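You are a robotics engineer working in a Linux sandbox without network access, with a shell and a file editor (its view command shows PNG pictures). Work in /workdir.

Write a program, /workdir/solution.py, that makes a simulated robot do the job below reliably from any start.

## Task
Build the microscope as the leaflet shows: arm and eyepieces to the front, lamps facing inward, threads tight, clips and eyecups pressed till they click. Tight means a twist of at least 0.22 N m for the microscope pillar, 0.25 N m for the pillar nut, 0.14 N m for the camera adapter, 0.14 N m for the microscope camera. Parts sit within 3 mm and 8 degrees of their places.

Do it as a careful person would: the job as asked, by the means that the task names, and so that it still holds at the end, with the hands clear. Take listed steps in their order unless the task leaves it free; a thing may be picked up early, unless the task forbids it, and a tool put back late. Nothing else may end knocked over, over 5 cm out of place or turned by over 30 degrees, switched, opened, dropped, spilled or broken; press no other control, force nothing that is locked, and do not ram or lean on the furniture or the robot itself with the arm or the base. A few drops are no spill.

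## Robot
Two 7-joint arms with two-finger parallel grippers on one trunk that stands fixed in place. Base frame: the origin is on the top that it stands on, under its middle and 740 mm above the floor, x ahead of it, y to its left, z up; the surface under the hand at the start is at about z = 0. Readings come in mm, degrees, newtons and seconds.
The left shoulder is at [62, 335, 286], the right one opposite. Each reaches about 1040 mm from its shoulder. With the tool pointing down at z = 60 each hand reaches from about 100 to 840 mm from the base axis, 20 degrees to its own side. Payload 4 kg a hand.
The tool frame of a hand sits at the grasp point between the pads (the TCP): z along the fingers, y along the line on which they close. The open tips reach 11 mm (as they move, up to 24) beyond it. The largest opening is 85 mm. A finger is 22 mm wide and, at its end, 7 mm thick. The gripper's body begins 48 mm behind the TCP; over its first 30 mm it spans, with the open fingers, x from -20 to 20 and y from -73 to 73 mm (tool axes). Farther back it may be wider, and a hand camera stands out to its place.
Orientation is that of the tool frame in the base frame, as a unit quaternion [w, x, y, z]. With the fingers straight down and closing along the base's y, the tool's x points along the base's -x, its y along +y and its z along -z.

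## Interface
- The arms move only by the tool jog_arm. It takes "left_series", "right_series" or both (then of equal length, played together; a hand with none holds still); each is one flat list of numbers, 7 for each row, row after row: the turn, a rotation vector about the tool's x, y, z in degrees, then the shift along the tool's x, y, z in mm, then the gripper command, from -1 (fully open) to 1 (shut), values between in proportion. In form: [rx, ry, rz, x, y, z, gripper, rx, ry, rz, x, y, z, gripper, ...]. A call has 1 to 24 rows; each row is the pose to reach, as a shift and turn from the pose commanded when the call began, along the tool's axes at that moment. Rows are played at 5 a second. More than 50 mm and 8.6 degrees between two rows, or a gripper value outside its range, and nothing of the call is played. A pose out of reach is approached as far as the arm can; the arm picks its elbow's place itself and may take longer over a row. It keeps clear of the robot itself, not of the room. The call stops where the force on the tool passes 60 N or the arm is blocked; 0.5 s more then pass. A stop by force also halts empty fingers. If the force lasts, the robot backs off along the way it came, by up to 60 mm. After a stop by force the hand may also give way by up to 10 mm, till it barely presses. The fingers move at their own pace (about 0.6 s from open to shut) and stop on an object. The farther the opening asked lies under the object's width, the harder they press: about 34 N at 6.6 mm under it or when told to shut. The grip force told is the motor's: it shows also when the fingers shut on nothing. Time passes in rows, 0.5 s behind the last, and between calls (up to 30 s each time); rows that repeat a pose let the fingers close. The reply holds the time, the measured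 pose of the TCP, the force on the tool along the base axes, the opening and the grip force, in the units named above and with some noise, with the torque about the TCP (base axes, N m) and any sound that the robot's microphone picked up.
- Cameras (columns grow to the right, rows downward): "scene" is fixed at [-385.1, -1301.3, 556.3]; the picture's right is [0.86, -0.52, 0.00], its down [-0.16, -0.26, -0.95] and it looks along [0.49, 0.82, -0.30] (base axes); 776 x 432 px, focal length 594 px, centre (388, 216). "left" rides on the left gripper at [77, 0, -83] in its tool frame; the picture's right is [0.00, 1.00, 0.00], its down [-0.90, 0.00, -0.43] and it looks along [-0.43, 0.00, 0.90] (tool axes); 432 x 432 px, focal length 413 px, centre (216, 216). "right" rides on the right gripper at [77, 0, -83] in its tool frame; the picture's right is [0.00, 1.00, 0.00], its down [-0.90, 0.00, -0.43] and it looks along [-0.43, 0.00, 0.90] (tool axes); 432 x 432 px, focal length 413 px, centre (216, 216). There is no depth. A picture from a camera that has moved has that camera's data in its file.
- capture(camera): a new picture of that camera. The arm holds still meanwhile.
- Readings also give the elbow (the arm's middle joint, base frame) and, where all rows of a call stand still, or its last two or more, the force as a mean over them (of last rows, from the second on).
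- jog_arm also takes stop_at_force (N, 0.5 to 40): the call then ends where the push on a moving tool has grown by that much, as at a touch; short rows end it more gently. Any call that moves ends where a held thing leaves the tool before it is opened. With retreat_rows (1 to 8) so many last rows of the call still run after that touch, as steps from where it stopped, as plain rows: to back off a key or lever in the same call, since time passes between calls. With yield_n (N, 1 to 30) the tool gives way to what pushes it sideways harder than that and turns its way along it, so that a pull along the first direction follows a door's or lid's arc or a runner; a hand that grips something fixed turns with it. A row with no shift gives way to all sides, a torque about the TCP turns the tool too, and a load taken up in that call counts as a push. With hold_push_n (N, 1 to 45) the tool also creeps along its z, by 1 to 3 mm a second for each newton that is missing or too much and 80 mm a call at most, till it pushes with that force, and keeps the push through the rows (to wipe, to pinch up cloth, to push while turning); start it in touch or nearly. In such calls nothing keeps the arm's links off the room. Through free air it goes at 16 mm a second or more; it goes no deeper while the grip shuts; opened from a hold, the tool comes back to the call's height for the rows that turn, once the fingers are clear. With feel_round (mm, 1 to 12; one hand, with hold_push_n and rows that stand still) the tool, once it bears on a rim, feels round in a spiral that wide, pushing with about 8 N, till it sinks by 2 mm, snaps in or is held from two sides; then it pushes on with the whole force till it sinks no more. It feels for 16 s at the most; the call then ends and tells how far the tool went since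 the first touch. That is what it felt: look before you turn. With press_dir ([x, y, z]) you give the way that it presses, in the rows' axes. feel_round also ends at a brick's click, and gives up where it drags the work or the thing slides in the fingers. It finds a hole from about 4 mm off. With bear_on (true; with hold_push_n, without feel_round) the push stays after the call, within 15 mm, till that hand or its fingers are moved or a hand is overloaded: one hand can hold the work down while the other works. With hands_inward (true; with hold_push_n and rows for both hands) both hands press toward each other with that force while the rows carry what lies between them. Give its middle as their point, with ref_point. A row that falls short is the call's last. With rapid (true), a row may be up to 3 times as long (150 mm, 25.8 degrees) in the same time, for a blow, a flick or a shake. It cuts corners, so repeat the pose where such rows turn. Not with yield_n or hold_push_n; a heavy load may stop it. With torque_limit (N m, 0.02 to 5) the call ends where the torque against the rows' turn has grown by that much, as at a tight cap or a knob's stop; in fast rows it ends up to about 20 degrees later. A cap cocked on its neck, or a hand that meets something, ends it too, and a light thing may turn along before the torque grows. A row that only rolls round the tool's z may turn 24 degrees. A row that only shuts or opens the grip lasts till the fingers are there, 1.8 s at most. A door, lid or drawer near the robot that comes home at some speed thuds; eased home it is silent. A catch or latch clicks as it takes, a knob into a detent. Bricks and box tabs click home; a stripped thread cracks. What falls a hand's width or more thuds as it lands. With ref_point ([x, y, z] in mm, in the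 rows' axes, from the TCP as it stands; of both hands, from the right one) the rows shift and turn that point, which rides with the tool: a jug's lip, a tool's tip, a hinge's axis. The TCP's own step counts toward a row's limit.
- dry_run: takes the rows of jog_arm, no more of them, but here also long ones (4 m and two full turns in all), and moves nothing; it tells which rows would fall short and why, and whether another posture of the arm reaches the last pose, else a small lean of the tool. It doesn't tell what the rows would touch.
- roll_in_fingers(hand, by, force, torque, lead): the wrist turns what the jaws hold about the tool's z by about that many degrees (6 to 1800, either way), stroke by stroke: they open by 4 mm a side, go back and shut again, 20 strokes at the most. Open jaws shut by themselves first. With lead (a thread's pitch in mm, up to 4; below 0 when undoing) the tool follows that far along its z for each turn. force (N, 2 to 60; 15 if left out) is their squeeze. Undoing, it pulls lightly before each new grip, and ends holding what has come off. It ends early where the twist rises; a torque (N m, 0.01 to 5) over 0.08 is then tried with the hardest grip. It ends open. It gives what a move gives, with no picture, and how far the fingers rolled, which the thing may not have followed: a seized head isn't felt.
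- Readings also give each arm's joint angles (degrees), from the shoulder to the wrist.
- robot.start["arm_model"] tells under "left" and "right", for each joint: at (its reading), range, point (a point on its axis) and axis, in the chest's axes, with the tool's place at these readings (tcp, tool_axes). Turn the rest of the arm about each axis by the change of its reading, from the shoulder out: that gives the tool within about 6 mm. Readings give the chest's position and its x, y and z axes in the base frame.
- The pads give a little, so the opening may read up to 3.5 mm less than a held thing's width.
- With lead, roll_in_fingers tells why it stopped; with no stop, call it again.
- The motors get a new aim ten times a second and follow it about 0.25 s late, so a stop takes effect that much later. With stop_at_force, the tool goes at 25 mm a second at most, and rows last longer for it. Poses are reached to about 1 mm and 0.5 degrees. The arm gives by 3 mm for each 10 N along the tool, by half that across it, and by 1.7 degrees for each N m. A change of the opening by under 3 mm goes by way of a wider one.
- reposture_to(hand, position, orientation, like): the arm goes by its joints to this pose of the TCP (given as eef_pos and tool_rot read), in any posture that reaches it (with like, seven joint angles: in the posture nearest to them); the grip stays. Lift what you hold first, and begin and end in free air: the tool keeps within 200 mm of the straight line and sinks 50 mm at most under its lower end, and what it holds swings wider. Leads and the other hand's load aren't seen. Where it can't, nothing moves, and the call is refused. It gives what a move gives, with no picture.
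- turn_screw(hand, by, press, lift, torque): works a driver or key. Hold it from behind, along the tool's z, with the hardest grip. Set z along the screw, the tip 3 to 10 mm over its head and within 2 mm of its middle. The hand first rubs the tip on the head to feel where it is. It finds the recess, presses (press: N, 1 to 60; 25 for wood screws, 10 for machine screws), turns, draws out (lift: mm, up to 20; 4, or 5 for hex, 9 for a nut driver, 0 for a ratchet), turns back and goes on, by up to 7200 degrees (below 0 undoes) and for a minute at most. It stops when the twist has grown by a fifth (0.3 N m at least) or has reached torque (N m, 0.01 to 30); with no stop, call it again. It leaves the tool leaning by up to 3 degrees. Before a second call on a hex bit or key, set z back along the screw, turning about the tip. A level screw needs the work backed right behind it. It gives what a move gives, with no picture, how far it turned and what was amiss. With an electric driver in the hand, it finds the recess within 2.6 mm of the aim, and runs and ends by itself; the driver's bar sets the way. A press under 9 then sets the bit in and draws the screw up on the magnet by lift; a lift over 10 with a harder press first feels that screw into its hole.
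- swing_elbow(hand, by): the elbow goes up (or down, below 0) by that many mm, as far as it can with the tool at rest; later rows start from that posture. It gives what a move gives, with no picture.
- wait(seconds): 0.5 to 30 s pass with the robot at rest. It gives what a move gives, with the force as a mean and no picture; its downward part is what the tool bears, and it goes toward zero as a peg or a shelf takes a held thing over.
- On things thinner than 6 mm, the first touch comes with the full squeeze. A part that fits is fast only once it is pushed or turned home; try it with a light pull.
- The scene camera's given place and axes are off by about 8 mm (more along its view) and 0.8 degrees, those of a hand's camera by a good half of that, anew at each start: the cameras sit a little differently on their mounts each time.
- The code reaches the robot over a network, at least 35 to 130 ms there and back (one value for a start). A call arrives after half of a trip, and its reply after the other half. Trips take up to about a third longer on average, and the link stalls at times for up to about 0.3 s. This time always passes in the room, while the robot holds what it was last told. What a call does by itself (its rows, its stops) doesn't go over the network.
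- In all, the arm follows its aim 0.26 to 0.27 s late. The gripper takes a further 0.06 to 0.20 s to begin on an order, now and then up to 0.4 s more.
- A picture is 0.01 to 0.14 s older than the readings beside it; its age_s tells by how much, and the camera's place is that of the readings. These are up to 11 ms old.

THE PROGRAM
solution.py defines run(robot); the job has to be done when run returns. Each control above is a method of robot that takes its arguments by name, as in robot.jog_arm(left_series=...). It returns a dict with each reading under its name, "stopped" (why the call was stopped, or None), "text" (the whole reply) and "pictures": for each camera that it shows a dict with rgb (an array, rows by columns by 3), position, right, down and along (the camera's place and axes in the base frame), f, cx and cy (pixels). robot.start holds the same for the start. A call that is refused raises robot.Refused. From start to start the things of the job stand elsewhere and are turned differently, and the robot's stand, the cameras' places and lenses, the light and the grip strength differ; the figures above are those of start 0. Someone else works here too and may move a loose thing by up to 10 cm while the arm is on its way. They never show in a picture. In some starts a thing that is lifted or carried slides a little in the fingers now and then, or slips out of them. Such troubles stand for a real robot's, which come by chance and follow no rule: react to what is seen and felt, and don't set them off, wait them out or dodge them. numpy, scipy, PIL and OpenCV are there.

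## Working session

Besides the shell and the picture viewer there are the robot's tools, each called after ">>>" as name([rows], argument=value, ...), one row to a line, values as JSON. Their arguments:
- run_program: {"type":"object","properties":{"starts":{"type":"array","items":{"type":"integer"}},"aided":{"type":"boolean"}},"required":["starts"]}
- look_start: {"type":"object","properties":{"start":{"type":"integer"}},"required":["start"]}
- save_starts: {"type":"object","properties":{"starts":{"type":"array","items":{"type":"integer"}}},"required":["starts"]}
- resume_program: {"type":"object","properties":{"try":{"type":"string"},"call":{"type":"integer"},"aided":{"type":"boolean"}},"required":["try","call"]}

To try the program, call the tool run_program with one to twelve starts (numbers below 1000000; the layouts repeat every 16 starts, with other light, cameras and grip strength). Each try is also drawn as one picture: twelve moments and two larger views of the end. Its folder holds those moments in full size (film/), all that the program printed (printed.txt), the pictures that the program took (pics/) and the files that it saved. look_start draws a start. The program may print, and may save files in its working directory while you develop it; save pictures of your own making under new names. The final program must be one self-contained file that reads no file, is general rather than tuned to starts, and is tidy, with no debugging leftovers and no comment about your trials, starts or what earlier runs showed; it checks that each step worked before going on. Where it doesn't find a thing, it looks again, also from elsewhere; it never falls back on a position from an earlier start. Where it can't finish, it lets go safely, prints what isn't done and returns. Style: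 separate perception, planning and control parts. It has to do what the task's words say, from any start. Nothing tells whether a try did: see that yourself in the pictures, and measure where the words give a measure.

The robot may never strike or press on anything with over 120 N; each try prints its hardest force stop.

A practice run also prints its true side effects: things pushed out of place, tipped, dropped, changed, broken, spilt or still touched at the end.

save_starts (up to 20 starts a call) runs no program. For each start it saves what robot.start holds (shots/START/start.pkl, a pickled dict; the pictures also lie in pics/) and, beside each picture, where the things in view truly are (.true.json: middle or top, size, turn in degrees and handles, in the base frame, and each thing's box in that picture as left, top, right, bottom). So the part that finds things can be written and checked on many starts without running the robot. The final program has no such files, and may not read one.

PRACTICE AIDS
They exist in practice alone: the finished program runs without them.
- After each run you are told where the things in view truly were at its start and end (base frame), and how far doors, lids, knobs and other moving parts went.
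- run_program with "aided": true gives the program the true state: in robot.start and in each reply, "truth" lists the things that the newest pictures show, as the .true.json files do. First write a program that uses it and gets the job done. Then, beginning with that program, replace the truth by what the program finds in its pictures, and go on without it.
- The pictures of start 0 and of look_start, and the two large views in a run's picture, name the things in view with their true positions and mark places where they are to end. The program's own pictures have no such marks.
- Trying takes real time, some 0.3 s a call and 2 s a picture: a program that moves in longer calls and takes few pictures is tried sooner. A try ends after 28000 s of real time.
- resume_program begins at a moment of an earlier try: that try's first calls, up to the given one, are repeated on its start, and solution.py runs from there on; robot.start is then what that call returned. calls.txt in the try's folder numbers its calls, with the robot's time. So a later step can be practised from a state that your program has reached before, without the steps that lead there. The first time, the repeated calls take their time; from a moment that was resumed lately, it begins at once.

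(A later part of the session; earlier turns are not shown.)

View /workdir/tmp/last042.png

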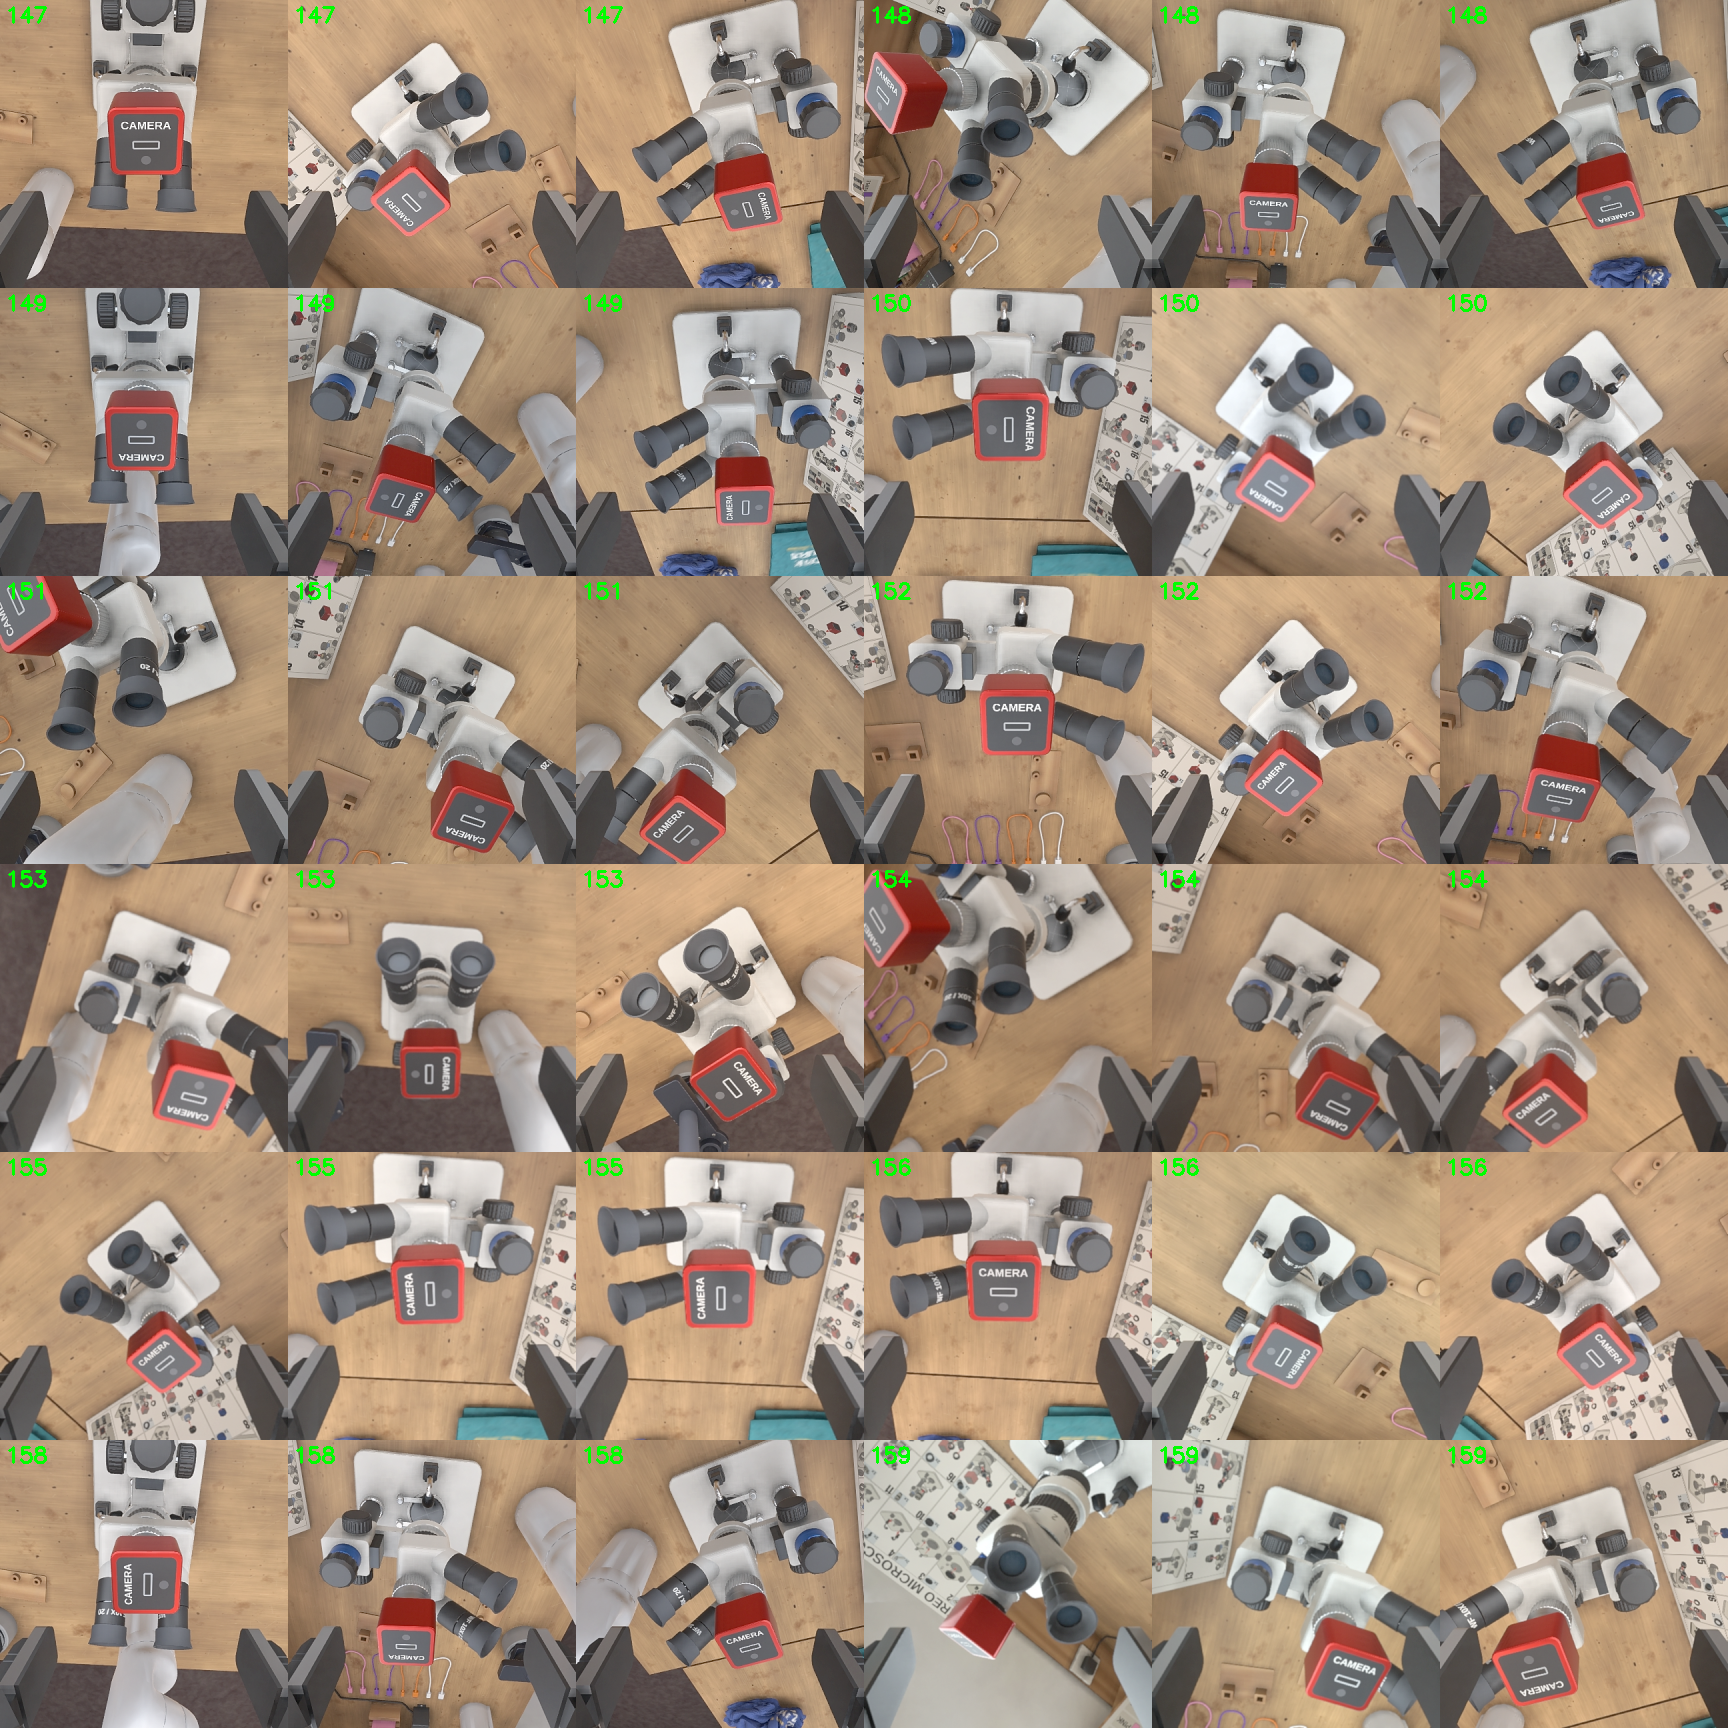

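View /workdir/runs/042_start156/film.png

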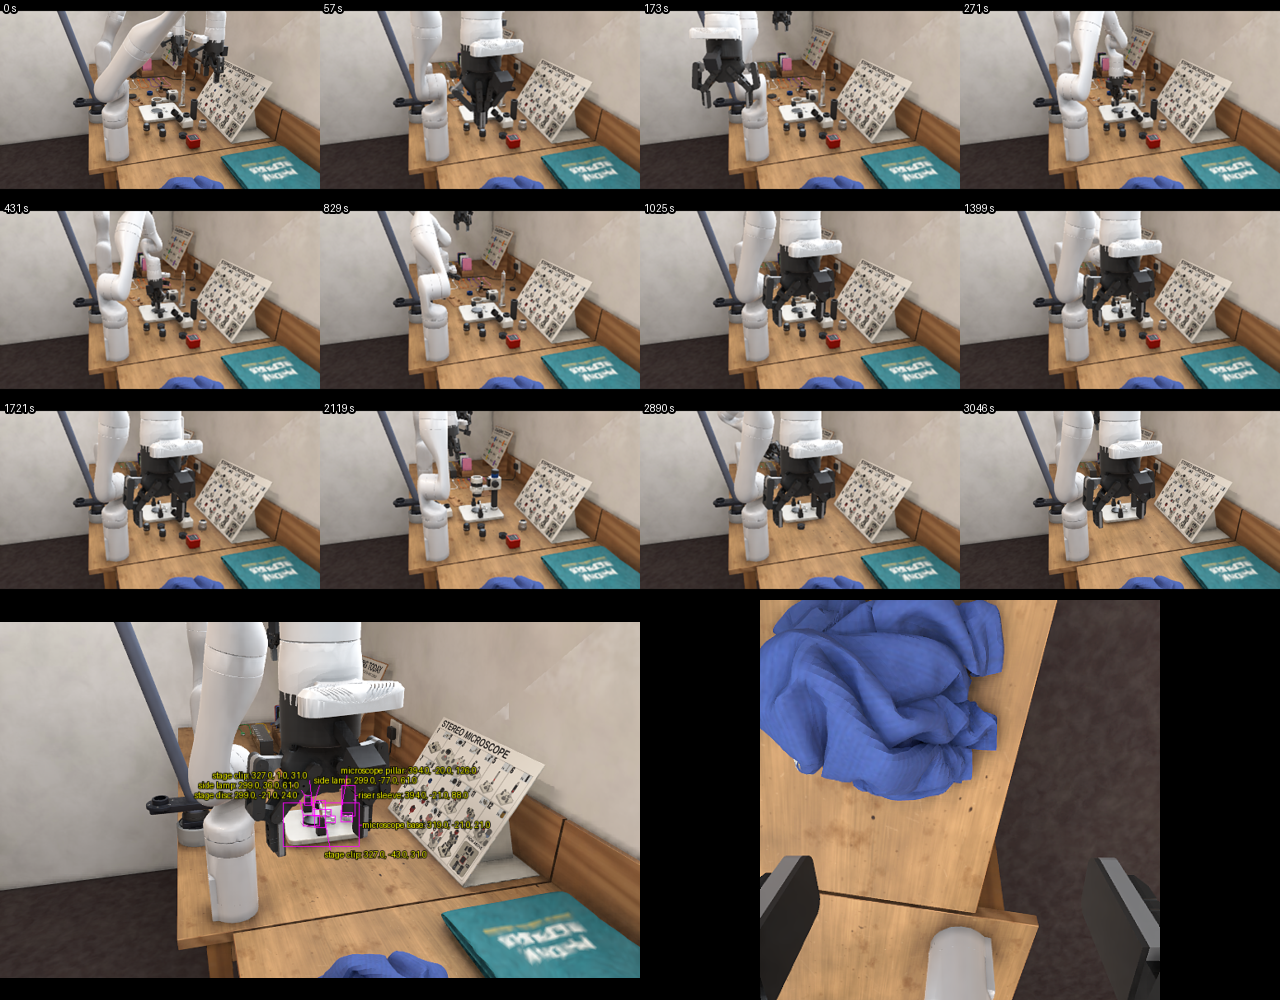

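```bash
cd /workdir && grep -n "does not get tight" solution.py; n=$(grep -n "does not get tight" solution.py | head -1 | cut -d: -f1); sed -n "$((n-75)),$((n+12))p" solution.py; sed -n 3112,3347p solution.py
```

```text
3110:        raise Trouble(f'the {self.hold.part.kind} does not get tight')
            self.crew.sounds.clear()

    def swivel(self, centre, degrees, torque):
        """Turns the held part clockwise about an upright axis, with no more than a twist; returns how far it went."""
        hand, turned = self.hold.hand, 0.0
        self.give_way(np.eye(4))
        before = heading(hand.pose[:3, 1])
        for _ in range(3):
            stopped = hand.twist(centre, degrees - turned, 0.8, torque_limit=torque)
            self.give_way(np.eye(4))
            turned = wrap(before - heading(hand.pose[:3, 1]))
            if stopped or abs(degrees - turned) < 0.4:
                break
        return turned

    def follow_push(self, centre):
        """Shifts the noted centre of a thread toward where the part pushes the hand."""
        hand = self.hold.hand
        centre[:2] += 0.5 * hand.deflection(hand.read('ft_force'))[:2]

    def regrip(self, centre, back):
        """Opens the fingers, turns back about a thread, and grips the part anew where it stands at a centre."""
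        hold, hand = self.hold, self.hold.hand
        hold.load, self.tare = inverse(hold.grasp.pose), np.zeros(3)
        place = shift(*centre + hand.deflection(hand.read('ft_force')))
        pace = 7 if hold.grasp.tilt else 12
        yaws = heading(hold.body.pose[:3, 0]) + np.linspace(0, back, int(np.ceil(abs(back) / pace)) + 1)
        poses = [hand.pose, *(place @ turn('z', yaw) @ hold.grasp.pose for yaw in [*yaws, yaws[-1], yaws[-1], yaws[-1]])]
        hand.play(poses, [85 if SYMMETRY[hold.part.kind] else hold.opening] * (len(poses) - 1) + [0])
        self.require_hold()
        self.follow_push(centre)

    def tighten(self, centre, stages):
        """Turns the held part on from stage to stage, each time with a new grip, till a twist isn't reached.
        Returns the last twist that was, or else the twist at which the fingers slipped."""
        hand, reached = self.hold.hand, 0.0
        for torque, push in stages:
            self.give_way(np.eye(4))
            before = heading(hand.pose[:3, 1])
            if push:
                hand.bear_down(push)
            stopped = hand.twist(centre, min(6 + 150 * (torque - max(reached, 0.1)), self.LAST_STROKE), 1.2,
                                 torque_limit=torque, **({'hold_push_n': push} if push else {}))
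            if not stopped:
                return reached or min(hand.torque_about(centre), torque)
            reached = torque
            if torque < stages[-1][0]:
                self.regrip(centre, 0 if SYMMETRY[self.hold.part.kind] else wrap(before - heading(hand.pose[:3, 1])))
        return reached

    def screw(self, goal, thread):
        """Runs the held part down its thread, slowly where that may end, and tightens it; returns the twist reached."""
        hand, centre = self.hold.hand, self.hold.body.pose[:3, 3]
        height = self.hold.height_over(goal)
        turns, height = (thread.turns, thread.start) if height > thread.start - 2.5 else (0, height)
        turned, twists, stalls = 0.0, [], 0
        while turned < 360 * (thread.turns + 2.5) and stalls < 5:
            before, room, free = hand.pose, max(90 - hand.roll, 8), 360 * turns - 70 - turned
            stroke, pace, push = (min(room, free), 10, thread.push) if free > 15 else (room, 3, thread.last_push)
            stopped = hand.twist(centre, stroke, pace, torque_limit=0.1, hold_push_n=push)
            made = wrap(heading(before[:3, 0]) - heading(hand.pose[:3, 0]) - 90) + 90
            turned, hindered = turned + made, not stopped and made < stroke - 20
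            stalls = stalls + 1 if made < 25 else 0
            self.follow_push(centre)
            centre[2] = goal[2, 3] + max(height - turned / 360 * thread.start / thread.turns, 0)
            if stopped or hindered or hand.roll > 60:
                self.regrip(centre, 90 * round((hand.roll + (0 if stopped else 90)) / 90))
            if hindered:
                hand.raise_elbow()
            if stopped:
                twists.append(self.tighten(centre, thread.stages))
                if twists[-1] >= thread.enough or sum(twist > 0.08 for twist in twists) > 2:
                    return max(twists)
                self.regrip(centre, 90 * round(hand.roll / 90))
                turned += 20
        raise Trouble(f'the {self.hold.part.kind} does not get tight')


# ======================================================================
# The job
# ======================================================================

class Job:
    """Follows the leaflet."""

    ATTEMPTS = 20           # for each task
    TASK_TIME = 1500.0      # seconds after which a task isn't attempted again
    PILLAR_GIVE = 60.0      # degrees that the pillar turns on for each N m

# ======================================================================
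# The job
# ======================================================================

class Job:
    """Follows the leaflet."""

    ATTEMPTS = 20           # for each task
    TASK_TIME = 1500.0      # seconds after which a task isn't attempted again
    PILLAR_GIVE = 60.0      # degrees that the pillar turns on for each N m

    ARM_START = 0.6         # degrees that the arm is left short, since the work on what it bears drags it along
    HEAD_START = 3.0        # degrees that the head is set short while it has threads to bear, which drag it along

    # For the parts that can be turned in their seats: how far they may stay askew, and the most twist to use.
    STRAIGHTENING = {'clip': (3.0, 0.15), 'arm': (1.2, 0.6), 'head': (1.5, 0.15)}

    def __init__(self, robot):
        self.crew = Crew(robot)
        self.desk, self.planner, self.fitter = self.crew.desk, self.crew.planner, Fitter(self.crew)
        self.twists = {}

    def tasks(self):
        """The name of each thing to do, and how to do it."""
        for step in STEPS:
            yield f'fit the {step.name}', partial(self.build, step)
            if step.kind == 'pillar':
                yield 'make sure that the pillar is tight', self.tighten_pillar
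            if step.kind == 'clip':
                yield f'straighten the {step.name}', partial(self.straighten, step.name, step.name)
            if step.click:
                yield f'make sure that the {step.name} holds', partial(self.secure, step)
            if step.kind == 'nut':
                yield 'turn the arm to the front', partial(self.straighten, 'focus arm', 'focus arm', self.ARM_START)
            if step.kind in ('head', 'adapter'):
                yield f'straighten the head by the {step.name}', partial(
                    self.straighten, 'viewing head', step.name, self.HEAD_START, tolerance=2.5)
            if step.kind == 'camera':
                yield 'turn the head to the front', partial(self.straighten, 'viewing head', 'camera')
        yield 'make sure that the arm points to the front', partial(self.straighten, 'focus arm', 'zoom body', tolerance=3.0)
        yield 'make sure that the head points to the front', partial(self.straighten, 'viewing head', 'camera')

    def run(self):
        tasks = list(self.tasks())
        try:
            self.crew.get_ready()
            self.crew.take_stock()
            while tasks:
                self.insist(*tasks[0])
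                tasks.pop(0)
        except (Trouble, self.crew.refusal) as trouble:
            print(f'Giving up: {trouble}.')
        self.clear_away()
        undone = [name for name, _ in tasks] + [
            f'get the {step.name} tight' for step in STEPS
            if step.name in self.twists and self.twists[step.name] < step.thread.needed]
        print(f'Not done: {", ".join(undone)}.' if undone else 'The microscope is built.')

    def insist(self, name, task):
        self.planner.start_afresh()
        patience, deadline = self.ATTEMPTS, self.crew.time + self.TASK_TIME
        while patience > 0 and self.crew.time < deadline:
            try:
                self.fitter.free_hand()
                if self.desk.base_in_doubt:
                    self.crew.find_base()
                return task()
            except (Trouble, self.crew.refusal) as trouble:
                print(f'Trying to {name}: {trouble}.')
                patience -= 3 if isinstance(trouble, NotFound) else 1
        raise Trouble(f'could not {name}')

    def clear_away(self):
        parking = (partial(self.crew.park, hand) for hand in self.crew.hands.values())
        for action in (self.fitter.free_hand, self.fitter.abandon, *parking):
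            try:
                action()
            except (Trouble, self.crew.refusal) as trouble:
                print(f'Clearing away: {trouble}.')

    def seat_of(self, step):
        """Where a part is to go.  The arm is set a little short, by as much as the nut will turn the pillar on."""
        lack = max(NUT_THREAD.stages[-1][0] - self.twists.get('pillar', 0), 0)
        drag = min(0.5 + self.PILLAR_GIVE * lack, 6.5)
        short = {'arm': self.ARM_START + drag, 'head': self.HEAD_START}.get(step.kind, 0)
        return self.desk.built[step.onto].pose @ turn('z', short) @ step.seat

    def build(self, step):
        fitter, desk = self.fitter, self.desk
        part = self.crew.find_in_guide(step) if desk.missing()[step.kind] else None
        if part and self.is_home(step, part):
            desk.built[step.name] = part
            return
        if desk.missing()[step.kind] or desk.lost:
            self.crew.find_missing()
        goal = self.take_up(step, part) if part else self.bring(step)
        fitter.seat(goal, min(step.rest, fitter.hold.height_over(goal)) if part and step.thread else step.rest)
        if step.click:
            fitter.click(goal)
        if step.thread:
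            self.twists[step.name] = fitter.screw(goal, step.thread)
        part = fitter.hold.part
        part.pose = self.seat_of(step) if SYMMETRY[step.kind] != 360 else goal
        if step.kind == 'camera':
            part.pose = level_pose(fitter.hold.body.pose, part.pose[2, 3])
        desk.built[step.name] = part
        fitter.let_go()
        if not (step.thread or self.crew.clicked):
            self.verify(step)

    def height_in_guide(self, step, part):
        return (inverse(self.seat_of(step)) @ part.pose)[2, 3]

    def is_home(self, step, part):
        """Whether a part that is seen in its guide surely needs no more work."""
        fastened = not step.thread and (not step.click or self.crew.clicked)
        return fastened and part.quality > Desk.SURE and self.height_in_guide(step, part) < 1.5

    def bring(self, step):
        """Brings a part into the mouth of its guide; returns the pose in which it is to end.
        A lamp that can't be brought there rightly turned is first set in crosswise, and taken anew."""
        fitter = self.fitter
        self.crew.sounds.clear()
        for yaws in ((0, 90, 180, 270) if step.kind == 'lamp' else (0,), (0,)):
            seat = self.seat_of(step)
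            guides = [Station(seat @ turn('z', yaw), seat[:3, 2] * (step.depth + 15), fee=5.0 * bool(yaw),
                              threaded=bool(step.thread)) for yaw in yaws]
            transfer = fitter.fetch(step.kind, guides)
            goal = self.insert(step, inverse(seat) @ transfer.goal)
            if transfer.end.station is guides[0]:
                break
            fitter.seat(goal, step.rest)
            fitter.hold.part.pose = goal
            fitter.let_go()
        return goal

    def insert(self, step, spin):
        """Brings the held part into the mouth of its guide, turned from its seat by a spin; returns its goal."""
        fitter = self.fitter
        for offsets in fitter.PROBES:
            views = [fitter.carry(self.seat_of(step) @ spin @ shift(z=step.depth + height)) for height in (65, 30)]
            self.crew.locate(step.onto, views)
            goal = self.seat_of(step) @ spin
            if fitter.enter(goal, step, offsets):
                return goal
            fitter.lift(goal, step.depth + 30)
        self.desk.base_in_doubt = True
        raise Trouble(f'the {step.kind} does not find its opening')

    def take_up(self, step, part):
        """Grips a part that is in its guide already; returns the pose in which it is to end."""
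        seat = self.seat_of(step)
        try:
            self.take_hold(part, GRIPS[step.kind][:1], threaded=bool(step.thread))
            self.fitter.note_load()
        finally:
            if self.desk.held is None:
                self.desk.forget(part)
        return seat @ level_pose(inverse(seat) @ part.pose)

    def take_hold(self, part, grips, threaded=False, sweep=0.0):
        """Grips a part that stays on the microscope, after a look at it, with room to turn it by a sweep."""
        station = Station(part.pose, part.pose[:3, 2], threaded=threaded, part=part, sweep=sweep)
        transfer = self.fitter.choose(partial(self.planner.hold, station, grips), part)
        if transfer is None:
            raise OutOfReach(f'no hand can take hold of the {part.kind}')
        view = self.fitter.approach(transfer)
        for name in [name for name, other in self.desk.built.items() if other is part]:
            self.crew.locate(name, [view], loose=True)
        self.fitter.grip(transfer)

    def verify(self, step):
        """Checks that a part has stayed in its seat, with a second look if the first leaves a doubt."""
        desk, part, view = self.desk, self.desk.built[step.name], self.fitter.last_view
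        fit = fit_pose(part, [view], [1, 1, 2, 0.5, 0.5, 3 * bool(SYMMETRY[part.kind])], near(desk.things(), part), part.pose)
        if fit.support > 0.35 and fit.length > 60 and (inverse(part.pose) @ fit.pose)[2, 3] < 3:
            return
        del desk.built[step.name]
        desk.forget(part)
        found = self.crew.find_in_guide(step, 0.3)
        if found is None or self.height_in_guide(step, found) > 2.5:
            if found:
                desk.forget(found)
            raise Trouble(f'the {step.kind} has not stayed in its seat')
        desk.built[step.name] = found

    def secure(self, step):
        """Presses a part home again if it was heard to pop out of its catch."""
        part = self.desk.built[step.name]
        for _ in range(3):
            if not self.crew.popped:
                return
            self.take_hold(part, GRIPS[step.kind][:1])
            self.fitter.click(part.pose)
            self.fitter.let_go()
        raise Trouble(f'the {step.kind} does not stay in its catch')

    def tighten_pillar(self):
        """Where the fingers have slipped early on the pillar's shaft, its wide foot gives them more leverage."""
        pillar, twist, stages = self.desk.built['pillar'], self.twists['pillar'], PILLAR_THREAD.stages
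        if twist < PILLAR_THREAD.enough:
            with contextlib.suppress(OutOfReach):
                self.take_hold(pillar, (PILLAR_FOOT,), sweep=Fitter.LAST_STROKE)
                self.twists['pillar'] = max(twist, self.fitter.tighten(pillar.pose[:3, 3].copy(), stages))
                self.fitter.let_go()

    def skew_of(self, name):
        """How far a built part is turned from the base's front, counterclockwise, after a look at it."""
        part, base = self.desk.built[name], self.desk.built['base']
        if not self.crew.locate(name, [self.fitter.last_view], loose=True):
            self.crew.locate(name, self.crew.look_round(part.middle, 170 + 2 * part.mesh.radius, (-45, 45)), loose=True)
        return wrap(heading(part.pose[:3, 0]) - heading(base.pose[:3, 0]))

    def straighten(self, name, handle, aim=0.0, tolerance=None):
        """Turns a built part about its axis till it points to the front, or to an aim beside that.
        The handle is the part itself or one that is fast on it."""
        part, handle = self.desk.built[name], self.desk.built[handle]
        usual_tolerance, torque = self.STRAIGHTENING[part.kind]
        for _ in range(3):
            skew = self.skew_of(name) - aim
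            if abs(skew) < (tolerance or usual_tolerance):
                return
            try:
                self.take_hold(handle, GRIPS[handle.kind][:2], sweep=skew)
            except OutOfReach:
                break
            turned = self.fitter.swivel(part.pose[:3, 3], skew, torque)
            self.desk.move_built(name, part.pose @ turn('z', -turned))
            self.fitter.let_go()
        if abs(self.skew_of(name)) > 6:
            raise Trouble(f'the {name} stays askew')


def run(robot):
    Job(robot).run()
```

```bash
cd /workdir && cmp solution.py runs/042_start153/solution.py && echo same; grep -n -E "open\(|truth|pickle|imwrite|np\.(load|save)|^import|^from" solution.py
```

```text
same
7:import contextlib
8:import copy
9:import itertools
10:import re
11:from collections import Counter
12:from dataclasses import dataclass
13:from functools import cached_property, lru_cache, partial
15:import cv2
16:import numpy as np
17:from scipy.spatial import ConvexHull, cKDTree
18:from scipy.spatial.transform import Rotation
```

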